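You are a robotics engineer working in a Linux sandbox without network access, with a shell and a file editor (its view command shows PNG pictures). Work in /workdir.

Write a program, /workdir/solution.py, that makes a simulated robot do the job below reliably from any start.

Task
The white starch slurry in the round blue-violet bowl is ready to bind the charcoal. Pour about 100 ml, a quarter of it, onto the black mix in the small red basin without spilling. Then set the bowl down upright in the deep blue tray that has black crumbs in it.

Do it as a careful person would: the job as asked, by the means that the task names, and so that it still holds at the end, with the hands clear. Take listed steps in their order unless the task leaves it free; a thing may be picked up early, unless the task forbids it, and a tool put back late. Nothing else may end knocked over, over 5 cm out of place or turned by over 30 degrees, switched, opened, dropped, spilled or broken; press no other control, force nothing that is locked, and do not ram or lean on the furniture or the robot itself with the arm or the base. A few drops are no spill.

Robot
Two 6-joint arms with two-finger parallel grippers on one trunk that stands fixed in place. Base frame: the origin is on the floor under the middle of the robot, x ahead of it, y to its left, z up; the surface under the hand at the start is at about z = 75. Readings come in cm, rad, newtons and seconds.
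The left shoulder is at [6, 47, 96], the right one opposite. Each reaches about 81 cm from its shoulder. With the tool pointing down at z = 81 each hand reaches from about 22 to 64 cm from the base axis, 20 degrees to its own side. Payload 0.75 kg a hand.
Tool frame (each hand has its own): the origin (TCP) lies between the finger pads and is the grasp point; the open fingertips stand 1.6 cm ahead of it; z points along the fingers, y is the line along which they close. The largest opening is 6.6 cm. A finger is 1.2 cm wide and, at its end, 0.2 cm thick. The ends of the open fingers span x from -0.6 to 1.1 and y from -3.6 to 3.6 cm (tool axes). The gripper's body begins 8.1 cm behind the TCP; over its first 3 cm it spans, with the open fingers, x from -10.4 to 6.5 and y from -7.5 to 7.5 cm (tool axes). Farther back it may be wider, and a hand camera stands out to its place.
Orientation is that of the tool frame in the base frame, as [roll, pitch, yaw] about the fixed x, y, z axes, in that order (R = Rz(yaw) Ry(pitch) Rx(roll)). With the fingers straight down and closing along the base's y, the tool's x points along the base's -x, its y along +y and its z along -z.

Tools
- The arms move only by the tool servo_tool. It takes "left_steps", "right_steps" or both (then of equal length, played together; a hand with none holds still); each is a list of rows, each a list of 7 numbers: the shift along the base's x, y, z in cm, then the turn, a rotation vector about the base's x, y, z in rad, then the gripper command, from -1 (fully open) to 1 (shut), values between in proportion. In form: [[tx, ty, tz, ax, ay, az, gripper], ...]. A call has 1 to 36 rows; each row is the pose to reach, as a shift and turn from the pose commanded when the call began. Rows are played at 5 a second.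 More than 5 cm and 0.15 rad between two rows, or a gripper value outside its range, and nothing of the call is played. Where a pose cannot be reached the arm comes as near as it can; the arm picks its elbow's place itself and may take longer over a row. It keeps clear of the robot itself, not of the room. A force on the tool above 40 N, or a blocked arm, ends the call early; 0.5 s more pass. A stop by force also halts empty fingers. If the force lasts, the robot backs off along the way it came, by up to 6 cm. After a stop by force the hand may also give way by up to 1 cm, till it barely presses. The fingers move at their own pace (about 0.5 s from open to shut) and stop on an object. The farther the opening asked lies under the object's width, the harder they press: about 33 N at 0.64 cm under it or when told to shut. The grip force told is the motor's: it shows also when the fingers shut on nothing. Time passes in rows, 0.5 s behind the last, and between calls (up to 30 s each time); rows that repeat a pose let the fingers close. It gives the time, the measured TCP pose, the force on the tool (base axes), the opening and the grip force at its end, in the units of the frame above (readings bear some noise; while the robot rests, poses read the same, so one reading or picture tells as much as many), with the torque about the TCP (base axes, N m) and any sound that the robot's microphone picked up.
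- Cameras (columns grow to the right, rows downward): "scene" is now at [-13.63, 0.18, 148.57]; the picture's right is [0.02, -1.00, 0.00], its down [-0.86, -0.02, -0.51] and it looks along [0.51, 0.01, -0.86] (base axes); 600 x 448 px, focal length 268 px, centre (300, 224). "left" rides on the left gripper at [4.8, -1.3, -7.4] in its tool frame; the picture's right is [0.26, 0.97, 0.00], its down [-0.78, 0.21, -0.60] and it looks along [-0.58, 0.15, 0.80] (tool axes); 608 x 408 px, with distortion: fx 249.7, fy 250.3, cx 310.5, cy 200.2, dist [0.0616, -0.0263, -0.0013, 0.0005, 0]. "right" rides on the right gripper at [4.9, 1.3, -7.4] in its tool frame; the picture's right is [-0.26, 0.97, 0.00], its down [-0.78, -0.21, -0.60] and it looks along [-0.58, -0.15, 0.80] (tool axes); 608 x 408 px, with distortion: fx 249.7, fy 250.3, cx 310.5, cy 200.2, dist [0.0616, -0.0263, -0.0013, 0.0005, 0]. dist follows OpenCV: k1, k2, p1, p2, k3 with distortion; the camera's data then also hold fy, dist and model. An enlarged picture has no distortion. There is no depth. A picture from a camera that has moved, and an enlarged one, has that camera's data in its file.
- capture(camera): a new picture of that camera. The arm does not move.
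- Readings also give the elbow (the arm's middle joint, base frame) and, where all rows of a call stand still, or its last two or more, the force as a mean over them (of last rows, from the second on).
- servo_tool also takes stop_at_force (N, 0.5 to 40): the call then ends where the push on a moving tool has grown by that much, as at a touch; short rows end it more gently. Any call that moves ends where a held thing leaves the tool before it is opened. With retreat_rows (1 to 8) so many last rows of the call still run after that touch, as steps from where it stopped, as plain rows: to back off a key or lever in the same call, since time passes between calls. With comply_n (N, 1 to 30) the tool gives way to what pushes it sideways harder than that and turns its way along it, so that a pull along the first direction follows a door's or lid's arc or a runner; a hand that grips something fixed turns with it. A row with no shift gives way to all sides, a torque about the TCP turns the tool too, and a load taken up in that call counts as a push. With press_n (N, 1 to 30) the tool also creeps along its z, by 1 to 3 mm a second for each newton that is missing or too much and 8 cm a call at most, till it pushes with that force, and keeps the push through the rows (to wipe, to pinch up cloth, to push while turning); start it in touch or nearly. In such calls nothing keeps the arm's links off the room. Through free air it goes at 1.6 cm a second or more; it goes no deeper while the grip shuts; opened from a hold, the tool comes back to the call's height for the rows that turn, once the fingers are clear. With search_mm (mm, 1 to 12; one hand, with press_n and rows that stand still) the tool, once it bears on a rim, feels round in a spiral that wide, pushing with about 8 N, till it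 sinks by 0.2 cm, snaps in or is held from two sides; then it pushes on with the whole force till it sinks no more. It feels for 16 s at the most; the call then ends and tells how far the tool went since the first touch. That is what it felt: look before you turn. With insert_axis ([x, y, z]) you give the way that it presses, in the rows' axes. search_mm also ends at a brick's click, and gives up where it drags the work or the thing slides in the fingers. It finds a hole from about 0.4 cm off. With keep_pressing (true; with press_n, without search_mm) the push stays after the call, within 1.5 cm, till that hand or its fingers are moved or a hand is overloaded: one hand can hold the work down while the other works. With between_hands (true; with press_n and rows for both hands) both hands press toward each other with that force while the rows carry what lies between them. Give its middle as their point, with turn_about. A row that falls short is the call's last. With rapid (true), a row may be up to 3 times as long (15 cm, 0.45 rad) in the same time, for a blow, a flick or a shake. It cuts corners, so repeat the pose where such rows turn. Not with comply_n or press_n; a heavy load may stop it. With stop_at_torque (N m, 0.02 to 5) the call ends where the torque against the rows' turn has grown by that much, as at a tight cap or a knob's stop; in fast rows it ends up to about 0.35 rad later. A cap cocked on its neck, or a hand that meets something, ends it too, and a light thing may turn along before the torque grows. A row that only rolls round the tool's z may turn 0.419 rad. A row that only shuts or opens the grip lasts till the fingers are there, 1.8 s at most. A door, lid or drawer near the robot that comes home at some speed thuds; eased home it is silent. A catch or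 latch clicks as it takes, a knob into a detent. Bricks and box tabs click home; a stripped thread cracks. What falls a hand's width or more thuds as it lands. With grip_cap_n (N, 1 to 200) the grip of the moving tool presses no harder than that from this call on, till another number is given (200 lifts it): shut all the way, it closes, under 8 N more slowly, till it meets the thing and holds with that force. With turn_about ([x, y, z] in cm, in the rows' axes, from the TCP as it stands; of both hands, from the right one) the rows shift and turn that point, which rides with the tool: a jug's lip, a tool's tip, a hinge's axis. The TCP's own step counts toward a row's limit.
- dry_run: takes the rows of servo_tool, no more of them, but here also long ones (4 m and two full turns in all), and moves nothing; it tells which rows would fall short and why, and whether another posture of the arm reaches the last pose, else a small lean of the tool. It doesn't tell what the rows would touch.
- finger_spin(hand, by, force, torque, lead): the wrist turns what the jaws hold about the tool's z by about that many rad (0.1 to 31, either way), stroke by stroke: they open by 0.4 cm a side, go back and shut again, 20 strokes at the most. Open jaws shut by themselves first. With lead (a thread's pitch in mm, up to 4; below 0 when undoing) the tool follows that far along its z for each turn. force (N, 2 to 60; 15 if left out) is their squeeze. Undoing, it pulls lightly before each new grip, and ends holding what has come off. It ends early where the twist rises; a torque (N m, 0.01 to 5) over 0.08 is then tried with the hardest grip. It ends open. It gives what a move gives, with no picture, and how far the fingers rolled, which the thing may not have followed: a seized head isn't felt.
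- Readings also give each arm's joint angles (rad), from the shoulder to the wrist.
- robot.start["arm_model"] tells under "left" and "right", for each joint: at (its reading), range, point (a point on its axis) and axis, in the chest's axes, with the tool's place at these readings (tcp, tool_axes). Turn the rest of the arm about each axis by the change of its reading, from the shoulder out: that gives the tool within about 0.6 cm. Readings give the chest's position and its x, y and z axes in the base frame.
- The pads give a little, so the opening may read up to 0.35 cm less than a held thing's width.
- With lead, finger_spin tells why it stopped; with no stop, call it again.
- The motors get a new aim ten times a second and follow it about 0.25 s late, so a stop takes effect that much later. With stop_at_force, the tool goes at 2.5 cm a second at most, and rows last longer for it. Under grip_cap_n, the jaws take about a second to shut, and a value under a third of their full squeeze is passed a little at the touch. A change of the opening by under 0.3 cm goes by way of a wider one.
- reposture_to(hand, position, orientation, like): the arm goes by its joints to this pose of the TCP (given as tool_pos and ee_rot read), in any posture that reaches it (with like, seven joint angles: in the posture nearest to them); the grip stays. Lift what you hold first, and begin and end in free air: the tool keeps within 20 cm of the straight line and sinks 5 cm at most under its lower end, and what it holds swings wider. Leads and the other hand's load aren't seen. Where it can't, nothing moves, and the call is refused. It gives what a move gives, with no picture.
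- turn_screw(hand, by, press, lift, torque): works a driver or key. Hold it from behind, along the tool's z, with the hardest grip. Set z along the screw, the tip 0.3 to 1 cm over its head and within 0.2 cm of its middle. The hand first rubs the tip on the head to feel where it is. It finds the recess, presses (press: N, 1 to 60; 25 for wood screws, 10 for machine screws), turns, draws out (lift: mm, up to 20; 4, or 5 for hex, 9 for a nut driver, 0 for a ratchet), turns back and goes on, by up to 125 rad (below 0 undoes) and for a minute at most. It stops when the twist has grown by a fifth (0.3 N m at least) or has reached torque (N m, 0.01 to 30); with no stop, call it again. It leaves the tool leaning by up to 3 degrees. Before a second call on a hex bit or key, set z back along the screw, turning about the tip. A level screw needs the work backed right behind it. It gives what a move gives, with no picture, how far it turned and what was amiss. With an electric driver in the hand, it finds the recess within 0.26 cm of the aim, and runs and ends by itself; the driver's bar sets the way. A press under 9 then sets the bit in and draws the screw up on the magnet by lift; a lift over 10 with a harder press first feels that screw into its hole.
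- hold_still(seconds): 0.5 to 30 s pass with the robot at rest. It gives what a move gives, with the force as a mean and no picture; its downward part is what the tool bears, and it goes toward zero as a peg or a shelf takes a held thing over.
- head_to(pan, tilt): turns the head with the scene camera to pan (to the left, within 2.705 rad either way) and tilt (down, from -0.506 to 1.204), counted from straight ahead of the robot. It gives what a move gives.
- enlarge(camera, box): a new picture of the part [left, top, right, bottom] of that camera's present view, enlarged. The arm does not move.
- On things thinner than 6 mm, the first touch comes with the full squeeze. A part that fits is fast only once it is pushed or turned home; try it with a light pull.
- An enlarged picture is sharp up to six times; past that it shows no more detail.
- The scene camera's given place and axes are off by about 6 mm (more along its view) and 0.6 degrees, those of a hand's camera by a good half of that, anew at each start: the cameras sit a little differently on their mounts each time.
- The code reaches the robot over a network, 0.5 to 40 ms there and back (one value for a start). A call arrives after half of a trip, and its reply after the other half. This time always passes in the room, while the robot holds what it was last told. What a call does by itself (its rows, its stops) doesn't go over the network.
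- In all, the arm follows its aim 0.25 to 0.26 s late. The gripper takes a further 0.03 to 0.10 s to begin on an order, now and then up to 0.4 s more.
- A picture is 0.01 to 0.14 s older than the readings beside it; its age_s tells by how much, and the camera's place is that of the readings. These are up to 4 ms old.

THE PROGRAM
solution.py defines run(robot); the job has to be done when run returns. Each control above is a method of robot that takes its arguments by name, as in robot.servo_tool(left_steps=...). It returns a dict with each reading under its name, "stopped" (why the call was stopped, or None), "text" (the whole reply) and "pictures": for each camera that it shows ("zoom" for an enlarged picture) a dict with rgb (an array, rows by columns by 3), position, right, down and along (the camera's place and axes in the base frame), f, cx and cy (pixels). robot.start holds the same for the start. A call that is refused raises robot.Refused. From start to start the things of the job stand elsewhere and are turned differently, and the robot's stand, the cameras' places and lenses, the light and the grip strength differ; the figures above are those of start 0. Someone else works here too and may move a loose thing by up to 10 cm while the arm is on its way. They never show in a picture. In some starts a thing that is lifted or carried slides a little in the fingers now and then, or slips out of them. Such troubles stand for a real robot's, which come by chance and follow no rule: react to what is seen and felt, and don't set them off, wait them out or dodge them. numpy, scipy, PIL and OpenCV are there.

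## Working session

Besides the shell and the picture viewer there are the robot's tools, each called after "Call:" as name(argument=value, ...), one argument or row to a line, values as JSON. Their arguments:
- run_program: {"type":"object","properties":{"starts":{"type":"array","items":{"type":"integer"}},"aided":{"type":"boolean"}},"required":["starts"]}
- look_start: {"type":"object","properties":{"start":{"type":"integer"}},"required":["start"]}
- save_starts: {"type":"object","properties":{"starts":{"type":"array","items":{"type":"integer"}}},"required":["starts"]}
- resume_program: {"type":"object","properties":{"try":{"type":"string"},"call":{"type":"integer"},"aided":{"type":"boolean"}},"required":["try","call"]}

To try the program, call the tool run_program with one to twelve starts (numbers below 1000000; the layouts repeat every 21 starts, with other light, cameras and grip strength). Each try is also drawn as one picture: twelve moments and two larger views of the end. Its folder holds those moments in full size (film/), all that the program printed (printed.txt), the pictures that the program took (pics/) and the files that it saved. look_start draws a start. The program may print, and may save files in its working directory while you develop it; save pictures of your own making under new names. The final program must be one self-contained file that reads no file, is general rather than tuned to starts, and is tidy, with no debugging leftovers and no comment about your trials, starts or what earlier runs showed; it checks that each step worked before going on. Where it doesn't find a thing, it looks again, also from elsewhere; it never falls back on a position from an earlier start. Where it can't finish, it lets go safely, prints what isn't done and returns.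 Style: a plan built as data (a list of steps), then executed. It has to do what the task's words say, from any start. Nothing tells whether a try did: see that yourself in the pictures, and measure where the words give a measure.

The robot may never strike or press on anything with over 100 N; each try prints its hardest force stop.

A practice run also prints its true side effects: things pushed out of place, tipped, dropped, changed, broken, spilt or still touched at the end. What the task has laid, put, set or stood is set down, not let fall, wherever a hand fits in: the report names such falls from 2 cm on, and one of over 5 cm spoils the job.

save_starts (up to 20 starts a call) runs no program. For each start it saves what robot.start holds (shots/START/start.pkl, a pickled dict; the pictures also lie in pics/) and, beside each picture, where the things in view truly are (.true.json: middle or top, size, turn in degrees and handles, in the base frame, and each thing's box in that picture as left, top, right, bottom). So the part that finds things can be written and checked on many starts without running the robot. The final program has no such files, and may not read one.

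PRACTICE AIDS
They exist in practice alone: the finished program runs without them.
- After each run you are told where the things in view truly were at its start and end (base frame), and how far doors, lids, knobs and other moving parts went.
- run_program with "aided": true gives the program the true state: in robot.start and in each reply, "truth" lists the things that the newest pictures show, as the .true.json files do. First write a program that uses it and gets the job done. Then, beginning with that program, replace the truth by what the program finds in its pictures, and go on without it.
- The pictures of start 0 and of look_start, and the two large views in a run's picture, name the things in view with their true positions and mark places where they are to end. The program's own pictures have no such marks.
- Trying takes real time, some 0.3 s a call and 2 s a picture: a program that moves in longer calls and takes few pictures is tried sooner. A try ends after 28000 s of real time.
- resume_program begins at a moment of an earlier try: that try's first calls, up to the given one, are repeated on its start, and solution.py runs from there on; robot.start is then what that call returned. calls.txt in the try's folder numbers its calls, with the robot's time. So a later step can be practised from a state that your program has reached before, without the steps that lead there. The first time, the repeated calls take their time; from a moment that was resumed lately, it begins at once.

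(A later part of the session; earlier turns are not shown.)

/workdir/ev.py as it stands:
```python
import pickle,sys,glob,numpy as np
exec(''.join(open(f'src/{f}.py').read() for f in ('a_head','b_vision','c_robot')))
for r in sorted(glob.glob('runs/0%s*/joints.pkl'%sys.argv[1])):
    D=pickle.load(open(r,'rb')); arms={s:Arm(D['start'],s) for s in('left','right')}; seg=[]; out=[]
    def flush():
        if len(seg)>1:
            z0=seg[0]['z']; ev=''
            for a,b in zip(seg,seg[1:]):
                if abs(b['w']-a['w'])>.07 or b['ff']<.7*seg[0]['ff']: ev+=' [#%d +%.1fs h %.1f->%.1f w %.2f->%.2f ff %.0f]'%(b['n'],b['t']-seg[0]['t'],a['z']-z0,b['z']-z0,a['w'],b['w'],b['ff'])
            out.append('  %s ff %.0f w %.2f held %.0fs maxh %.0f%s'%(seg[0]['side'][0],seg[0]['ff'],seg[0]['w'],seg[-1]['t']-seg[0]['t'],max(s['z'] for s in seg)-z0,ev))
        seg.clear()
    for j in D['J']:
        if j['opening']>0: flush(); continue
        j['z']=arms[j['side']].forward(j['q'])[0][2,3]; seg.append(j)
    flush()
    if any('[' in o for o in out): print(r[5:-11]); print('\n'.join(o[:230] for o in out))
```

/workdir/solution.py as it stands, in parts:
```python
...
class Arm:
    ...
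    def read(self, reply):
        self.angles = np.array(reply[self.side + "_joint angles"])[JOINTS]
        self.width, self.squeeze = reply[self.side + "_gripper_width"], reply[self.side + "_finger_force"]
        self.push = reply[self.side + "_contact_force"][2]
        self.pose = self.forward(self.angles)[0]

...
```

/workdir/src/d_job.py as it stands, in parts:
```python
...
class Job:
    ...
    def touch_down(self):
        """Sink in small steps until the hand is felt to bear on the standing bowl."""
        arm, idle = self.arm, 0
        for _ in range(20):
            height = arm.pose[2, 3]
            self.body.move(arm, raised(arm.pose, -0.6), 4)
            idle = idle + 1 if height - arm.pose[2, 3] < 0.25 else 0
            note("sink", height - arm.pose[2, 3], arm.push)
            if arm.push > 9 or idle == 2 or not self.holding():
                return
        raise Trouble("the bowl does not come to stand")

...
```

View /workdir/runs/018_start12/film.png

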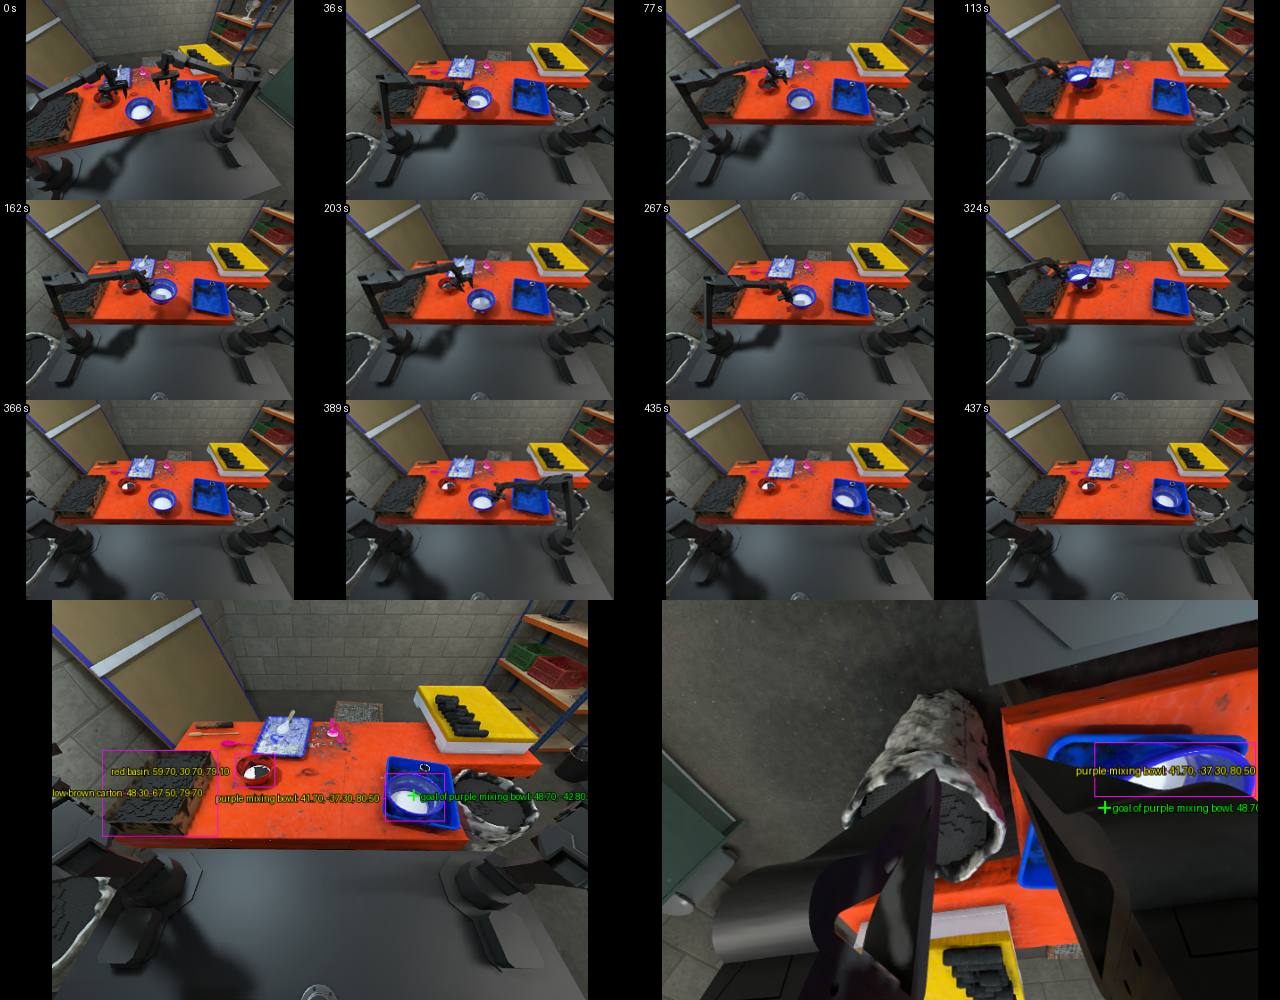

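```bash
cd /workdir && cut -c1-190 runs/018_start9/notes.txt
```

```text
   0.0 #0 == look over the table
  12.5 #5 mount [-0.58, 0.5 ] -0.6
  12.5 #5 level 393.65 [43.01, 6.38,84.78] 0. || true [42.4, 8.3, 80.1] tilt 0
  12.5 #7 basin [54.52,37.69,82.8 ] 0.8
  12.5 #9 tray [ 45.25,-35.71, 80.87] 0.84 pipe [ 41.15,-40.31, 87.37] 0.77
  12.5 #9 stock 0. 0. steepest 0.
  12.5 #9 == grip the bowl with the left hand
  12.5 #9 ways [(80, 0.22), (90, 0.22), (100, 0.22)]
  24.8 #13 stayed [ 0.14,-0.  ,-0.17] 0.99
  24.8 #14 hand sees [-1.66, 2.67, 0.4 ] [-0.03,-0.32] 0.4
  26.9 #16 stayed [ 0.18,-0.01,-0.21] 0.96
  34.3 #20 held [43.26, 6.54,84.57] tilt 0.44 seen 0.8 grip [-2.02,10.71,-4.08] [-0.21,-0.16] w 0.41 F 3.9 || true [42.4, 8.5, 80.2] tilt 0
  34.3 #20 == draw the bowl near enough
  34.3 #20 burden 15.63
  34.3 #20 == lift the bowl
  36.1 #22 held [43.72, 6.27,86.73] tilt 1.36 seen 0.81 grip [-2.06,10.81,-3.82] [-1.34,-0.72] w 0.41 F -16.6 || true [42.8, 8.3, 82.4] tilt 2
  36.1 #22 == carry the bowl to the basin
  36.1 #24 basin [54.54,37.67,82.8 ] 0.78
  36.1 #24 pour way 0.5 90. [ 1.24, 1.39,15.47]
  38.2 #26 held [44.15, 6.19,89.64] tilt 0.78 seen 0.8 grip [-2.03,10.81,-3.85] [-1.37,-0.77] w 0.41 F -17.1 || true [43.3, 8.2, 85.2] tilt 1
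  40.0 #28 held [44.18, 6.14,92.16] tilt 0.7 seen 0.79 grip [-2.09,10.77,-3.88] [-1.45,-0.69] w 0.41 F -16.6 || true [43.4, 8.1, 87.7] tilt 0
  41.9 #30 held [44.26, 6.24,94.58] tilt 0.8 seen 0.78 grip [-2.06,10.72,-3.91] [-1.52,-0.74] w 0.41 F -15.4 || true [43.5, 8.2, 90.1] tilt 0
  43.7 #32 held [44.14, 6.07,96.93] tilt 0.61 seen 0.78 grip [-2.09,10.74,-3.88] [-1.46,-0.84] w 0.41 F -16.3 || true [43.3, 7.9, 92.4] tilt 0
  46.4 #34 held [46.41,13.38,97.43] tilt 0.58 seen 0.79 grip [-2.03,10.71,-3.81] [-1.63,-0.94] w 0.41 F -9.9 || true [45.6, 15.3, 92.9] tilt 0
  49.0 #36 held [47.7 ,21.  ,96.62] tilt 0.42 seen 0.81 grip [-2.03,10.68,-3.84] [-2.05,-1.11] w 0.41 F -8.9 || true [46.8, 22.9, 92.1] tilt 1
  51.7 #38 held [49.76,28.38,96.66] tilt 0.71 seen 0.78 grip [-1.89,10.75,-3.76] [-2.08,-1.51] w 0.41 F -6.5 || true [48.8, 30.4, 92.1] tilt 1
  54.3 #40 held [51.74,35.61,96.66] tilt 0.46 seen 0.82 grip [-1.74,10.78,-3.95] [-2.36,-1.76] w 0.41 F -5.9 || true [50.9, 37.8, 92.0] tilt 0
  56.9 #42 held [53.8 ,42.99,96.12] tilt 1.01 seen 0.89 grip [-1.7 ,10.89,-3.88] [-2.44,-1.84] w 0.41 F -7.9 || true [52.9, 45.2, 91.5] tilt 1
  56.9 #42 == aim the lip at the mix
  59.5 #44 held [54.3 ,46.17,98.02] tilt 13.85 seen 0.8 grip [-1.87,10.79,-4.43] [-2.2 ,-1.34] w 0.41 F -15.9 || true [53.4, 49.4, 93.6] tilt 14
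  62.1 #46 held [54.41,48.61,99.02] tilt 28.52 seen 0.78 grip [-1.94,10.6 ,-5.02] [-2.26,-0.91] w 0.41 F -13.8 || true [53.5, 53.0, 95.0] tilt 29
  62.1 #47 basin [54.51,37.63,82.8 ] 0.72
  65.5 #49 held [54.1 ,47.95,98.89] tilt 38.63 seen 0.75 grip [-1.92,10.32,-5.49] [-2.04,-0.82] w 0.41 F -8.1 || true [53.2, 53.0, 95.2] tilt 39
  65.5 #50 basin [54.53,37.64,82.8 ] 0.75
  65.5 #50 == pour
  65.5 #50 goal 45.66
  69.9 #52 held [53.86,47.21,98.5 ] tilt 44.04 seen 0.76 grip [-1.96,10.19,-5.64] [-1.84,-0.67] w 0.41 F -9.9 || true [53.0, 52.6, 95.1] tilt 44
  72.5 #54 held [54.17,47.09,98.19] tilt 45.42 seen 0.75 grip [-1.99,10.19,-5.7 ] [-1.64,-0.62] w 0.41 F -0.2 || true [53.3, 52.5, 94.9] tilt 46
  74.2 #56 held [53.97,47.04,97.94] tilt 46.04 seen 0.76 grip [-1.91,10.18,-5.74] [-1.6,-0.7] w 0.41 F -8.5 || true [53.1, 52.6, 94.6] tilt 46
  75.8 #58 held [53.99,47.03,97.96] tilt 45.94 seen 0.77 grip [-1.93,10.16,-5.77] [-1.5,-0.6] w 0.41 F -7.9 || true [53.1, 52.6, 94.6] tilt 46
  77.4 #60 held [54.04,47.04,97.94] tilt 45.91 seen 0.76 grip [-1.98,10.17,-5.75] [-1.47,-0.55] w 0.39 F -6.6 || true [53.1, 52.5, 94.6] tilt 46
  79.0 #62 held [54.03,47.01,97.97] tilt 45.9 seen 0.77 grip [-1.91,10.22,-5.74] [-1.44,-0.66] w 0.39 F -6.3 || true [53.1, 52.5, 94.6] tilt 46
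  80.7 #64 held [54.04,47.01,97.95] tilt 45.87 seen 0.75 grip [-1.93,10.23,-5.73] [-1.42,-0.64] w 0.39 F -5.1 || true [53.2, 52.5, 94.6] tilt 46
  82.3 #66 held [54.07,47.01,97.95] tilt 45.82 seen 0.73 grip [-1.96,10.17,-5.79] [-1.38,-0.57] w 0.39 F -6.1 || true [53.2, 52.5, 94.6] tilt 46
  83.9 #68 held [54.05,46.99,97.97] tilt 45.77 seen 0.75 grip [-1.93,10.18,-5.81] [-1.32,-0.62] w 0.39 F -6.4 || true [53.2, 52.5, 94.6] tilt 46
  83.9 #68 == right the bowl
  86.8 #70 held [54.3 ,48.94,97.4 ] tilt 32.66 seen 0.79 grip [-1.94,10.53,-5.19] [-1.64,-0.89] w 0.39 F -3.7 || true [53.3, 53.6, 93.5] tilt 33
  91.6 #73 held [53.89,46.66,96.44] tilt 16.62 seen 0.75 grip [-1.83,10.78,-4.55] [-1.88,-1.26] w 0.39 F 2.2 || true [52.9, 50.2, 92.0] tilt 17
  94.5 #75 held [53.69,42.89,95.15] tilt 1.47 seen 0.87 grip [-1.64,10.88,-3.92] [-2.1 ,-1.82] w 0.39 F -1.4 || true [52.8, 45.1, 90.5] tilt 1
  94.5 #75 == put the bowl back on the table
  94.5 #77 basin [54.51,37.71,82.8 ] 0.56
  94.5 #79 tray [ 45.25,-35.7 , 80.88] 0.88 pipe [ 41.15,-40.3 , 87.38] 0.76
  94.5 #79 ways [(90, 0.22), (80, 0.22), (100, 0.24)]
  97.0 #81 held [53.82,42.82,95.97] tilt 0.62 seen 0.83 grip [-1.74,10.83,-3.88] [-2.07,-1.7 ] w 0.38 F -7.9 || true [52.9, 45.0, 91.4] tilt 0
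  99.6 #83 held [50.99,35.95,96.11] tilt 1.04 seen 0.82 grip [-1.65,10.84,-3.91] [-1.92,-1.67] w 0.38 F -6. || true [50.2, 38.0, 91.5] tilt 1
 102.1 #85 held [48.63,29.55,96.17] tilt 1.03 seen 0.8 grip [-1.83,10.74,-3.8 ] [-1.75,-1.23] w 0.38 F -5.8 || true [47.7, 31.5, 91.6] tilt 1
 104.5 #87 held [46.08,22.81,96.35] tilt 0.51 seen 0.76 grip [-1.78,10.76,-3.9 ] [-1.46,-1.05] w 0.38 F -9.7 || true [45.2, 24.8, 91.8] tilt 0
 107.0 #89 held [43.77,16.32,96.46] tilt 1.23 seen 0.76 grip [-1.97,10.73,-3.7 ] [-1.07,-0.64] w 0.38 F -9.7 || true [42.8, 18.1, 92.1] tilt 1
 109.6 #91 held [41.6 , 9.32,97.18] tilt 2.03 seen 0.77 grip [-1.83,10.88,-3.82] [-0.68,-0.56] w 0.38 F -3.5 || true [40.8, 11.1, 92.7] tilt 2
 112.1 #93 held [38.71, 2.87,96.5 ] tilt 0.66 seen 0.8 grip [-1.78,10.92,-3.9 ] [-0.28,-0.71] w 0.38 F -5.3 || true [37.9, 4.7, 92.0] tilt 0
 112.1 #95 basin [54.54,37.69,82.8 ] 0.77
 112.1 #97 tray [ 45.26,-35.71, 80.85] 0.87 pipe [ 41.16,-40.31, 87.35] 0.76
 115.3 #99 held [38.88, 2.9 ,91.6 ] tilt 0.11 seen 0.79 grip [-1.61,10.95,-3.95] [-0.42,-0.82] w 0.38 F 1.6 || true [38.1, 4.8, 87.1] tilt 0
 117.6 #101 held [38.94, 2.97,88.19] tilt 0.19 seen 0.78 grip [-1.58,10.96,-4.03] [-0.38,-0.77] w 0.38 F 3.4 || true [38.2, 4.8, 83.6] tilt 0
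 119.5 #103 held [38.85, 3.16,85.76] tilt 0.59 seen 0.82 grip [-1.51,10.9 ,-3.99] [-0.43,-0.84] w 0.38 F -0.7 || true [38.1, 5.1, 81.2] tilt 1
 121.1 #104 sink 0.81 2.2 || true [38.0, 5.2, 80.4] tilt 1
 122.7 #105 sink 0.28 6.4 || true [38.0, 5.2, 80.2] tilt 0
 124.2 #106 sink 0.1 19.4 || true [38.1, 5.0, 80.2] tilt 1
 124.2 #107 held [38.84, 3.2 ,84.69] tilt 0.86 seen 0.81 grip [-1.52,10.97,-3.89] [-0.34,-0.47] w 0.38 F 19.4 || true [38.1, 5.0, 80.2] tilt 1
 124.2 #107 == let go
 131.9 #110 == look over the table
 142.1 #115 level 284.19 [38.49, 3.74,84.87] 0.13 || true [37.9, 5.6, 80.1] tilt 0
 142.1 #117 basin [54.54,37.7 ,82.8 ] 0.82
 142.1 #119 tray [ 45.25,-35.71, 80.87] 0.85 pipe [ 41.15,-40.31, 87.37] 0.76
 142.1 #119 stock 109.46 0. steepest 46.04
 142.1 #119 == grip the bowl with the right hand
 142.1 #119 ways [(260, 0.37), (270, 0.59), (250, 0.6)]
 155.8 #123 stayed [ 0.04, 0.01,-0.07] 1.
 155.8 #124 hand sees [ 0.57, 1.1 ,-0.42] [ 2.71,-0.13] 0.43
 158.0 #126 stayed [ 0.05, 0.01,-0.09] 0.95
 165.5 #130 held [38.67, 3.61,84.92] tilt 1.07 seen 0.82 grip [ 0.02, 7.13,-5.26] [ 1.3,-2.1] w 0.48 F 4.7 || true [38.1, 5.6, 80.3] tilt 1
 165.5 #130 == draw the bowl near enough
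 165.5 #130 burden 17.24
 165.5 #130 == lift the bowl
 167.4 #132 held [39.1 , 4.24,87.96] tilt 1.34 seen 0.81 grip [ 0.14, 7.1 ,-5.28] [ 1.2 ,-2.01] w 0.48 F -14.2 || true [38.6, 6.2, 83.3] tilt 1
 167.4 #132 == set the bowl in the tray
 167.4 #134 tray [ 45.24,-35.71, 80.89] 0.52 pipe [ 41.14,-40.31, 87.39] 0.74
 167.4 #134 spot [ 52.39,-31.5 , 80.89] [ 7.7,-3.1, 0. ] 1.1
 167.4 #134 ways [(270, 2.98), (260, 3.54), (120, 3.87)]
 169.9 #136 held [39.49, 4.64,91.02] tilt 1.96 seen 0.81 grip [ 0.13, 7.15,-5.38] [ 1.27,-1.93] w 0.48 F -14.7 || true [39.0, 6.6, 86.3] tilt 2
 171.6 #138 held [39.48, 4.54,93.12] tilt 1.53 seen 0.8 grip [ 0.16, 7.09,-5.31] [ 1.14,-1.85] w 0.48 F -14.8 || true [39.0, 6.5, 88.4] tilt 2
 173.4 #140 held [39.49, 4.54,95.53] tilt 1.48 seen 0.81 grip [ 0.14, 7.1 ,-5.43] [ 1.3 ,-1.84] w 0.48 F -14. || true [39.0, 6.5, 90.7] tilt 2
 175.0 #142 held [39.36, 4.65,97.74] tilt 1.34 seen 0.75 grip [ 0.14, 7.12,-5.39] [ 1.33,-1.91] w 0.48 F -15. || true [38.9, 6.6, 92.9] tilt 1
 176.9 #144 held [ 39.45,  4.36,100.18] tilt 0.91 seen 0.77 grip [ 0.18, 7.12,-5.42] [ 1.41,-1.93] w 0.48 F -14.2 || true [39.0, 6.3, 95.4] tilt 1
 179.6 #146 held [ 42.27, -2.65,100.88] tilt 1.35 seen 0.73 grip [ 0.04, 7.02,-5.33] [ 0.87,-1.92] w 0.48 F -4.4 || true [41.9, -0.7, 96.0] tilt 1
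 182.2 #148 held [ 44.27,-10.23,100.1 ] tilt 0.71 seen 0.78 grip [-0.15, 6.92,-5.35] [ 0.78,-2.01] w 0.48 F -7.3 || true [44.0, -8.4, 95.3] tilt 1
 184.8 #150 held [ 46.88,-17.43,100.14] tilt 0.96 seen 0.77 grip [-0.3 , 6.86,-5.25] [ 0.34,-1.87] w 0.48 F -7.9 || true [46.7, -15.6, 95.3] tilt 1
 187.5 #152 held [ 49.94,-24.79, 99.5 ] tilt 0.52 seen 0.76 grip [-0.24, 6.78,-5.02] [-0.21,-1.81] w 0.48 F -7.1 || true [49.6, -22.9, 94.9] tilt 1
 190.1 #154 held [ 52.2 ,-31.84, 99.13] tilt 1.42 seen 0.76 grip [-0.62, 6.83,-4.68] [ 0.26,-0.59] w 0.45 F -8.6 || true [52.0, -29.9, 94.4] tilt 1
 190.1 #156 tray [ 45.24,-35.71, 80.89] 0.81 pipe [ 41.14,-40.31, 87.39] 0.75
 190.1 #156 spot [ 52.38,-31.48, 80.89] [ 7.7,-3.1, 0. ] 1.1
 193.6 #158 held [ 51.93,-31.58, 92.73] tilt 0.88 seen 0.82 grip [-0.86, 6.83,-4.73] [ 0.53,-0.78] w 0.45 F 2. || true [51.9, -29.6, 87.9] tilt 1
 195.9 #160 held [ 52.2 ,-31.49, 89.01] tilt 0.58 seen 0.82 grip [-0.87, 6.77,-4.69] [ 0.6 ,-0.89] w 0.45 F 1.1 || true [52.3, -29.6, 84.2] tilt 0
 197.7 #162 held [ 52.15,-31.31, 87.07] tilt 0.25 seen 0.74 grip [-0.98, 6.86,-4.77] [ 0.54,-0.75] w 0.45 F 2. || true [52.2, -29.4, 82.2] tilt 0
 199.3 #163 sink 0.76 1.5 || true [52.1, -29.2, 81.0] tilt 1
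 200.9 #164 sink 0.48 6.6 || true [51.9, -29.0, 80.7] tilt 1
 202.4 #165 sink 0.03 11.6 || true [52.2, -28.9, 80.7] tilt 1
 202.4 #166 held [ 52.15,-30.93, 85.48] tilt 1.01 seen 0.77 grip [-0.93, 6.93,-4.35] [-0.31, 0.38] w 0.43 F 11.6 || true [52.2, -28.9, 80.7] tilt 1
 202.4 #166 == let go
 210.1 #169 == look over the table
 216.7 #173 level 293.02 [ 53.14,-31.17, 85.39] 0.27 || true [53.2, -29.3, 80.5] tilt 0
 216.7 #175 basin [54.54,37.69,82.8 ] 0.82
 216.7 #177 tray [ 45.23,-35.7 , 80.91] 0.69 pipe [ 41.13,-40.3 , 87.41] 0.74
```

Call:
run_program(
  starts=[40,41,42,43,44,45,46,47,48,49,50,51],
  aided=true,
)

```text
start 40: the program ran to its end; ended at 206 s after 170 calls; force stops 0; side effects: none; picture: runs/019_start40/film.png
truly, at the start (base frame, cm): purple mixing bowl middle [36.4, 0.8, 80.1], turned 169.0 degrees; red basin middle [50.6, 30.9, 79.1], turned 116.0 degrees; blue tray top [43.8, -32.3, 75.4], turned 180.0 degrees; steel pipe mould middle [50.1, -32.8, 81.2], turned -78.0 degrees; deep blue tray middle [43.8, -32.3, 78.0], turned 180.0 degrees
truly, at the end (base frame, cm): purple mixing bowl middle [36.0, -29.1, 80.5], turned 149.0 degrees; red basin middle [50.6, 30.9, 79.1], turned 116.0 degrees; blue tray top [43.8, -32.3, 75.4], turned 180.0 degrees; low brown carton middle [43.3, 67.5, 79.7], turned 90.0 degrees
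Done: about 102 ml poured, and the bowl stands in the tray.

start 41: the program ran to its end; ended at 304 s after 250 calls; force stops 0; side effects: mix tub was pushed out of place; picture: runs/019_start41/film.png
truly, at the start (base frame, cm): purple mixing bowl middle [46.6, -1.1, 80.1], turned 97.0 degrees; red basin middle [53.0, 30.2, 79.1], turned -131.0 degrees; blue tray top [43.4, -37.4, 75.4], turned -178.0 degrees; steel pipe mould middle [49.7, -37.6, 81.2], turned -75.0 degrees; deep blue tray middle [43.4, -37.4, 78.0], turned -178.0 degrees
truly, at the end (base frame, cm): purple mixing bowl middle [35.4, -34.0, 80.5], turned 82.0 degrees; red basin middle [55.1, 38.9, 79.1], turned -117.0 degrees; blue tray top [43.4, -37.4, 75.4], turned -178.0 degrees; low brown carton middle [43.3, 67.5, 79.7], turned 90.0 degrees
Could not carry the bowl to the basin: the bowl has slid in the fingers.
Done: about 91 ml poured, and the bowl stands in the tray.

start 42: the program ran to its end; ended at 208 s after 169 calls; force stops 0; side effects: none; picture: runs/019_start42/film.png
truly, at the start (base frame, cm): purple mixing bowl middle [33.8, 11.3, 80.1], turned -174.0 degrees; red basin middle [50.7, 35.3, 79.1], turned -10.0 degrees; blue tray top [38.9, -30.4, 75.4], turned 99.0 degrees; deep blue tray middle [38.9, -30.4, 78.0], turned 99.0 degrees; steel pipe mould middle [39.5, -36.7, 81.2], turned -158.0 degrees
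truly, at the end (base frame, cm): purple mixing bowl middle [41.6, -21.4, 80.5], turned -97.0 degrees; red basin middle [50.7, 35.3, 79.1], turned -10.0 degrees; blue tray top [38.9, -30.4, 75.4], turned 99.0 degrees; steel pipe mould middle [39.5, -36.7, 81.2], turned -158.0 degrees; low brown carton middle [43.3, 77.5, 79.7], turned 90.0 degrees
Done: about 108 ml poured, and the bowl stands in the tray.

start 43: the program ran to its end; ended at 215 s after 179 calls; force stops 0; side effects: none; picture: runs/019_start43/film.png
truly, at the start (base frame, cm): purple mixing bowl middle [44.6, 10.3, 80.1], turned 70.0 degrees; red basin middle [53.5, 39.6, 79.1], turned 111.0 degrees; blue tray top [47.8, -30.5, 75.4], turned 174.0 degrees; deep blue tray middle [47.8, -30.5, 78.0], turned 174.0 degrees; steel pipe mould middle [54.0, -31.7, 81.2], turned -84.0 degrees
truly, at the end (base frame, cm): purple mixing bowl middle [40.4, -26.2, 80.5], turned 103.0 degrees; red basin middle [53.5, 39.6, 79.1], turned 111.0 degrees; blue tray top [47.8, -30.5, 75.4], turned 174.0 degrees; low brown carton middle [43.3, 77.5, 79.7], turned 90.0 degrees
Done: about 101 ml poured, and the bowl stands in the tray.

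start 44: the program ran to its end; ended at 213 s after 175 calls; force stops 0; side effects: none; picture: runs/019_start44/film.png
truly, at the start (base frame, cm): purple mixing bowl middle [41.4, 5.5, 80.1], turned -168.0 degrees; red basin middle [50.5, 37.4, 79.1], turned 162.0 degrees; blue tray top [44.9, -37.9, 75.4], turned 38.0 degrees; steel pipe mould middle [39.7, -41.4, 81.2], turned 141.0 degrees; deep blue tray middle [44.9, -37.9, 78.0], turned 38.0 degrees
truly, at the end (base frame, cm): purple mixing bowl middle [53.2, -35.7, 80.5], turned -162.0 degrees; red basin middle [50.5, 37.4, 79.1], turned 162.0 degrees; blue tray top [44.9, -37.9, 75.4], turned 38.0 degrees; low brown carton middle [43.3, 67.5, 79.7], turned 90.0 degrees; steel pipe mould middle [39.7, -41.4, 81.2], turned 141.0 degrees
Done: about 104 ml poured, and the bowl stands in the tray.

start 45: the program ran to its end; ended at 216 s after 170 calls; force stops 0; side effects: none; picture: runs/019_start45/film.png
truly, at the start (base frame, cm): purple mixing bowl middle [52.0, -3.0, 80.1], turned 90.0 degrees; red basin middle [56.4, 20.8, 79.1], turned 73.0 degrees; blue tray top [44.5, -35.1, 75.4], turned 167.0 degrees; steel pipe mould middle [50.5, -37.0, 81.2], turned -91.0 degrees; deep blue tray middle [44.5, -35.1, 78.0], turned 167.0 degrees
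truly, at the end (base frame, cm): purple mixing bowl middle [37.5, -30.3, 80.6], turned 64.0 degrees; red basin middle [56.4, 20.8, 79.1], turned 73.0 degrees; blue tray top [44.5, -35.1, 75.4], turned 167.0 degrees; low brown carton middle [48.3, 62.5, 79.7], turned 90.0 degrees
Done: about 106 ml poured, and the bowl stands in the tray.

start 46: the program ran to its end; ended at 207 s after 171 calls; force stops 0; side effects: none; picture: runs/019_start46/film.png
truly, at the start (base frame, cm): purple mixing bowl middle [47.0, 2.0, 80.1], turned 90.0 degrees; red basin middle [49.7, 37.8, 79.1], turned -53.0 degrees; blue tray top [41.9, -35.7, 75.4], turned 79.0 degrees; deep blue tray middle [41.9, -35.7, 78.0], turned 79.0 degrees; steel pipe mould middle [40.3, -41.8, 81.2], turned -178.0 degrees
truly, at the end (base frame, cm): purple mixing bowl middle [46.9, -28.9, 80.5], turned 128.0 degrees; red basin middle [49.7, 37.8, 79.1], turned -53.0 degrees; blue tray top [41.9, -35.7, 75.4], turned 80.0 degrees; steel pipe mould middle [40.3, -41.8, 81.2], turned -178.0 degrees; low brown carton middle [43.3, 67.5, 79.7], turned 90.0 degrees
Done: about 104 ml poured, and the bowl stands in the tray.

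start 47: the program ran to its end; ended at 315 s after 232 calls; force stops 0; side effects: none; picture: runs/019_start47/film.png
truly, at the start (base frame, cm): purple mixing bowl middle [43.6, 6.4, 80.1], turned 92.0 degrees; red basin middle [53.0, 29.6, 79.1], turned -6.0 degrees; blue tray top [43.1, -32.0, 75.4], turned -161.0 degrees; steel pipe mould middle [49.2, -30.4, 81.2], turned -59.0 degrees; deep blue tray middle [43.1, -32.0, 78.0], turned -161.0 degrees
truly, at the end (base frame, cm): purple mixing bowl middle [34.6, -31.3, 80.5], turned 105.0 degrees; red basin middle [53.0, 29.6, 79.1], turned -6.0 degrees; blue tray top [43.1, -32.0, 75.4], turned -161.0 degrees; low brown carton middle [43.3, 72.5, 79.7], turned 90.0 degrees
Could not carry the bowl to the basin: the bowl has slid in the fingers.
Could not lift the bowl: the bowl has slid in the fingers.
Done: about 107 ml poured, and the bowl stands in the tray.

start 48: the program ran to its end; ended at 206 s after 168 calls; force stops 0; side effects: none; picture: runs/019_start48/film.png
truly, at the start (base frame, cm): purple mixing bowl middle [48.5, -0.9, 80.1], turned -172.0 degrees; red basin middle [57.5, 33.9, 79.1], turned -41.0 degrees; blue tray top [44.5, -38.7, 75.4], turned 95.0 degrees; deep blue tray middle [44.5, -38.7, 78.0], turned 95.0 degrees; steel pipe mould middle [44.6, -45.0, 81.2], turned -163.0 degrees
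truly, at the end (base frame, cm): purple mixing bowl middle [47.7, -30.0, 80.5], turned -141.0 degrees; red basin middle [57.5, 33.9, 79.1], turned -41.0 degrees; steel pipe mould middle [44.6, -45.0, 81.2], turned -163.0 degrees; low brown carton middle [48.3, 67.5, 79.7], turned 90.0 degrees
Done: about 110 ml poured, and the bowl stands in the tray.

start 49: the program ran to its end; ended at 208 s after 172 calls; force stops 0; side effects: none; picture: runs/019_start49/film.png
truly, at the start (base frame, cm): purple mixing bowl middle [38.8, 6.4, 80.1], turned -2.0 degrees; red basin middle [49.4, 35.4, 79.1], turned -10.0 degrees; blue tray top [46.0, -38.5, 75.4], turned -131.0 degrees; steel pipe mould middle [50.4, -34.0, 81.2], turned -28.0 degrees
truly, at the end (base frame, cm): purple mixing bowl middle [38.4, -42.3, 80.5], turned 64.0 degrees; red basin middle [49.4, 35.4, 79.1], turned -10.0 degrees; blue tray top [46.0, -38.5, 75.4], turned -131.0 degrees; low brown carton middle [43.3, 67.5, 79.7], turned 90.0 degrees
Done: about 103 ml poured, and the bowl stands in the tray.

start 50: the program ran to its end; ended at 211 s after 168 calls; force stops 0; side effects: none; picture: runs/019_start50/film.png
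truly, at the start (base frame, cm): purple mixing bowl middle [49.7, 2.5, 80.1], turned 97.0 degrees; red basin middle [58.4, 28.0, 79.1], turned 92.0 degrees; blue tray top [51.7, -32.5, 75.4], turned -97.0 degrees; steel pipe mould middle [53.0, -26.3, 81.2], turned 5.0 degrees; deep blue tray middle [51.7, -32.5, 78.0], turned -97.0 degrees
truly, at the end (base frame, cm): purple mixing bowl middle [47.4, -39.9, 80.5], turned 150.0 degrees; red basin middle [58.4, 28.0, 79.1], turned 92.0 degrees; blue tray top [51.7, -32.5, 75.4], turned -97.0 degrees; low brown carton middle [48.3, 67.5, 79.7], turned 90.0 degrees
Done: about 109 ml poured, and the bowl stands in the tray.

start 51: the program ran to its end; ended at 268 s after 212 calls; force stops 0; side effects: none; picture: runs/019_start51/film.png
truly, at the start (base frame, cm): purple mixing bowl middle [42.4, 8.3, 80.1], turned 114.0 degrees; red basin middle [53.8, 39.9, 79.1], turned -14.0 degrees; blue tray top [45.3, -33.8, 75.4], turned 53.0 degrees; steel pipe mould middle [41.2, -38.6, 81.2], turned 156.0 degrees; deep blue tray middle [45.3, -33.8, 78.0], turned 53.0 degrees
truly, at the end (base frame, cm): purple mixing bowl middle [53.4, -29.4, 80.5], turned 157.0 degrees; red basin middle [53.8, 39.9, 79.1], turned -14.0 degrees; blue tray top [45.3, -33.8, 75.4], turned 53.0 degrees; steel pipe mould middle [41.2, -38.6, 81.2], turned 156.0 degrees
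Could not set the bowl in the tray: the bowl has slid in the fingers.
Done: about 104 ml poured, and the bowl stands in the tray.
```

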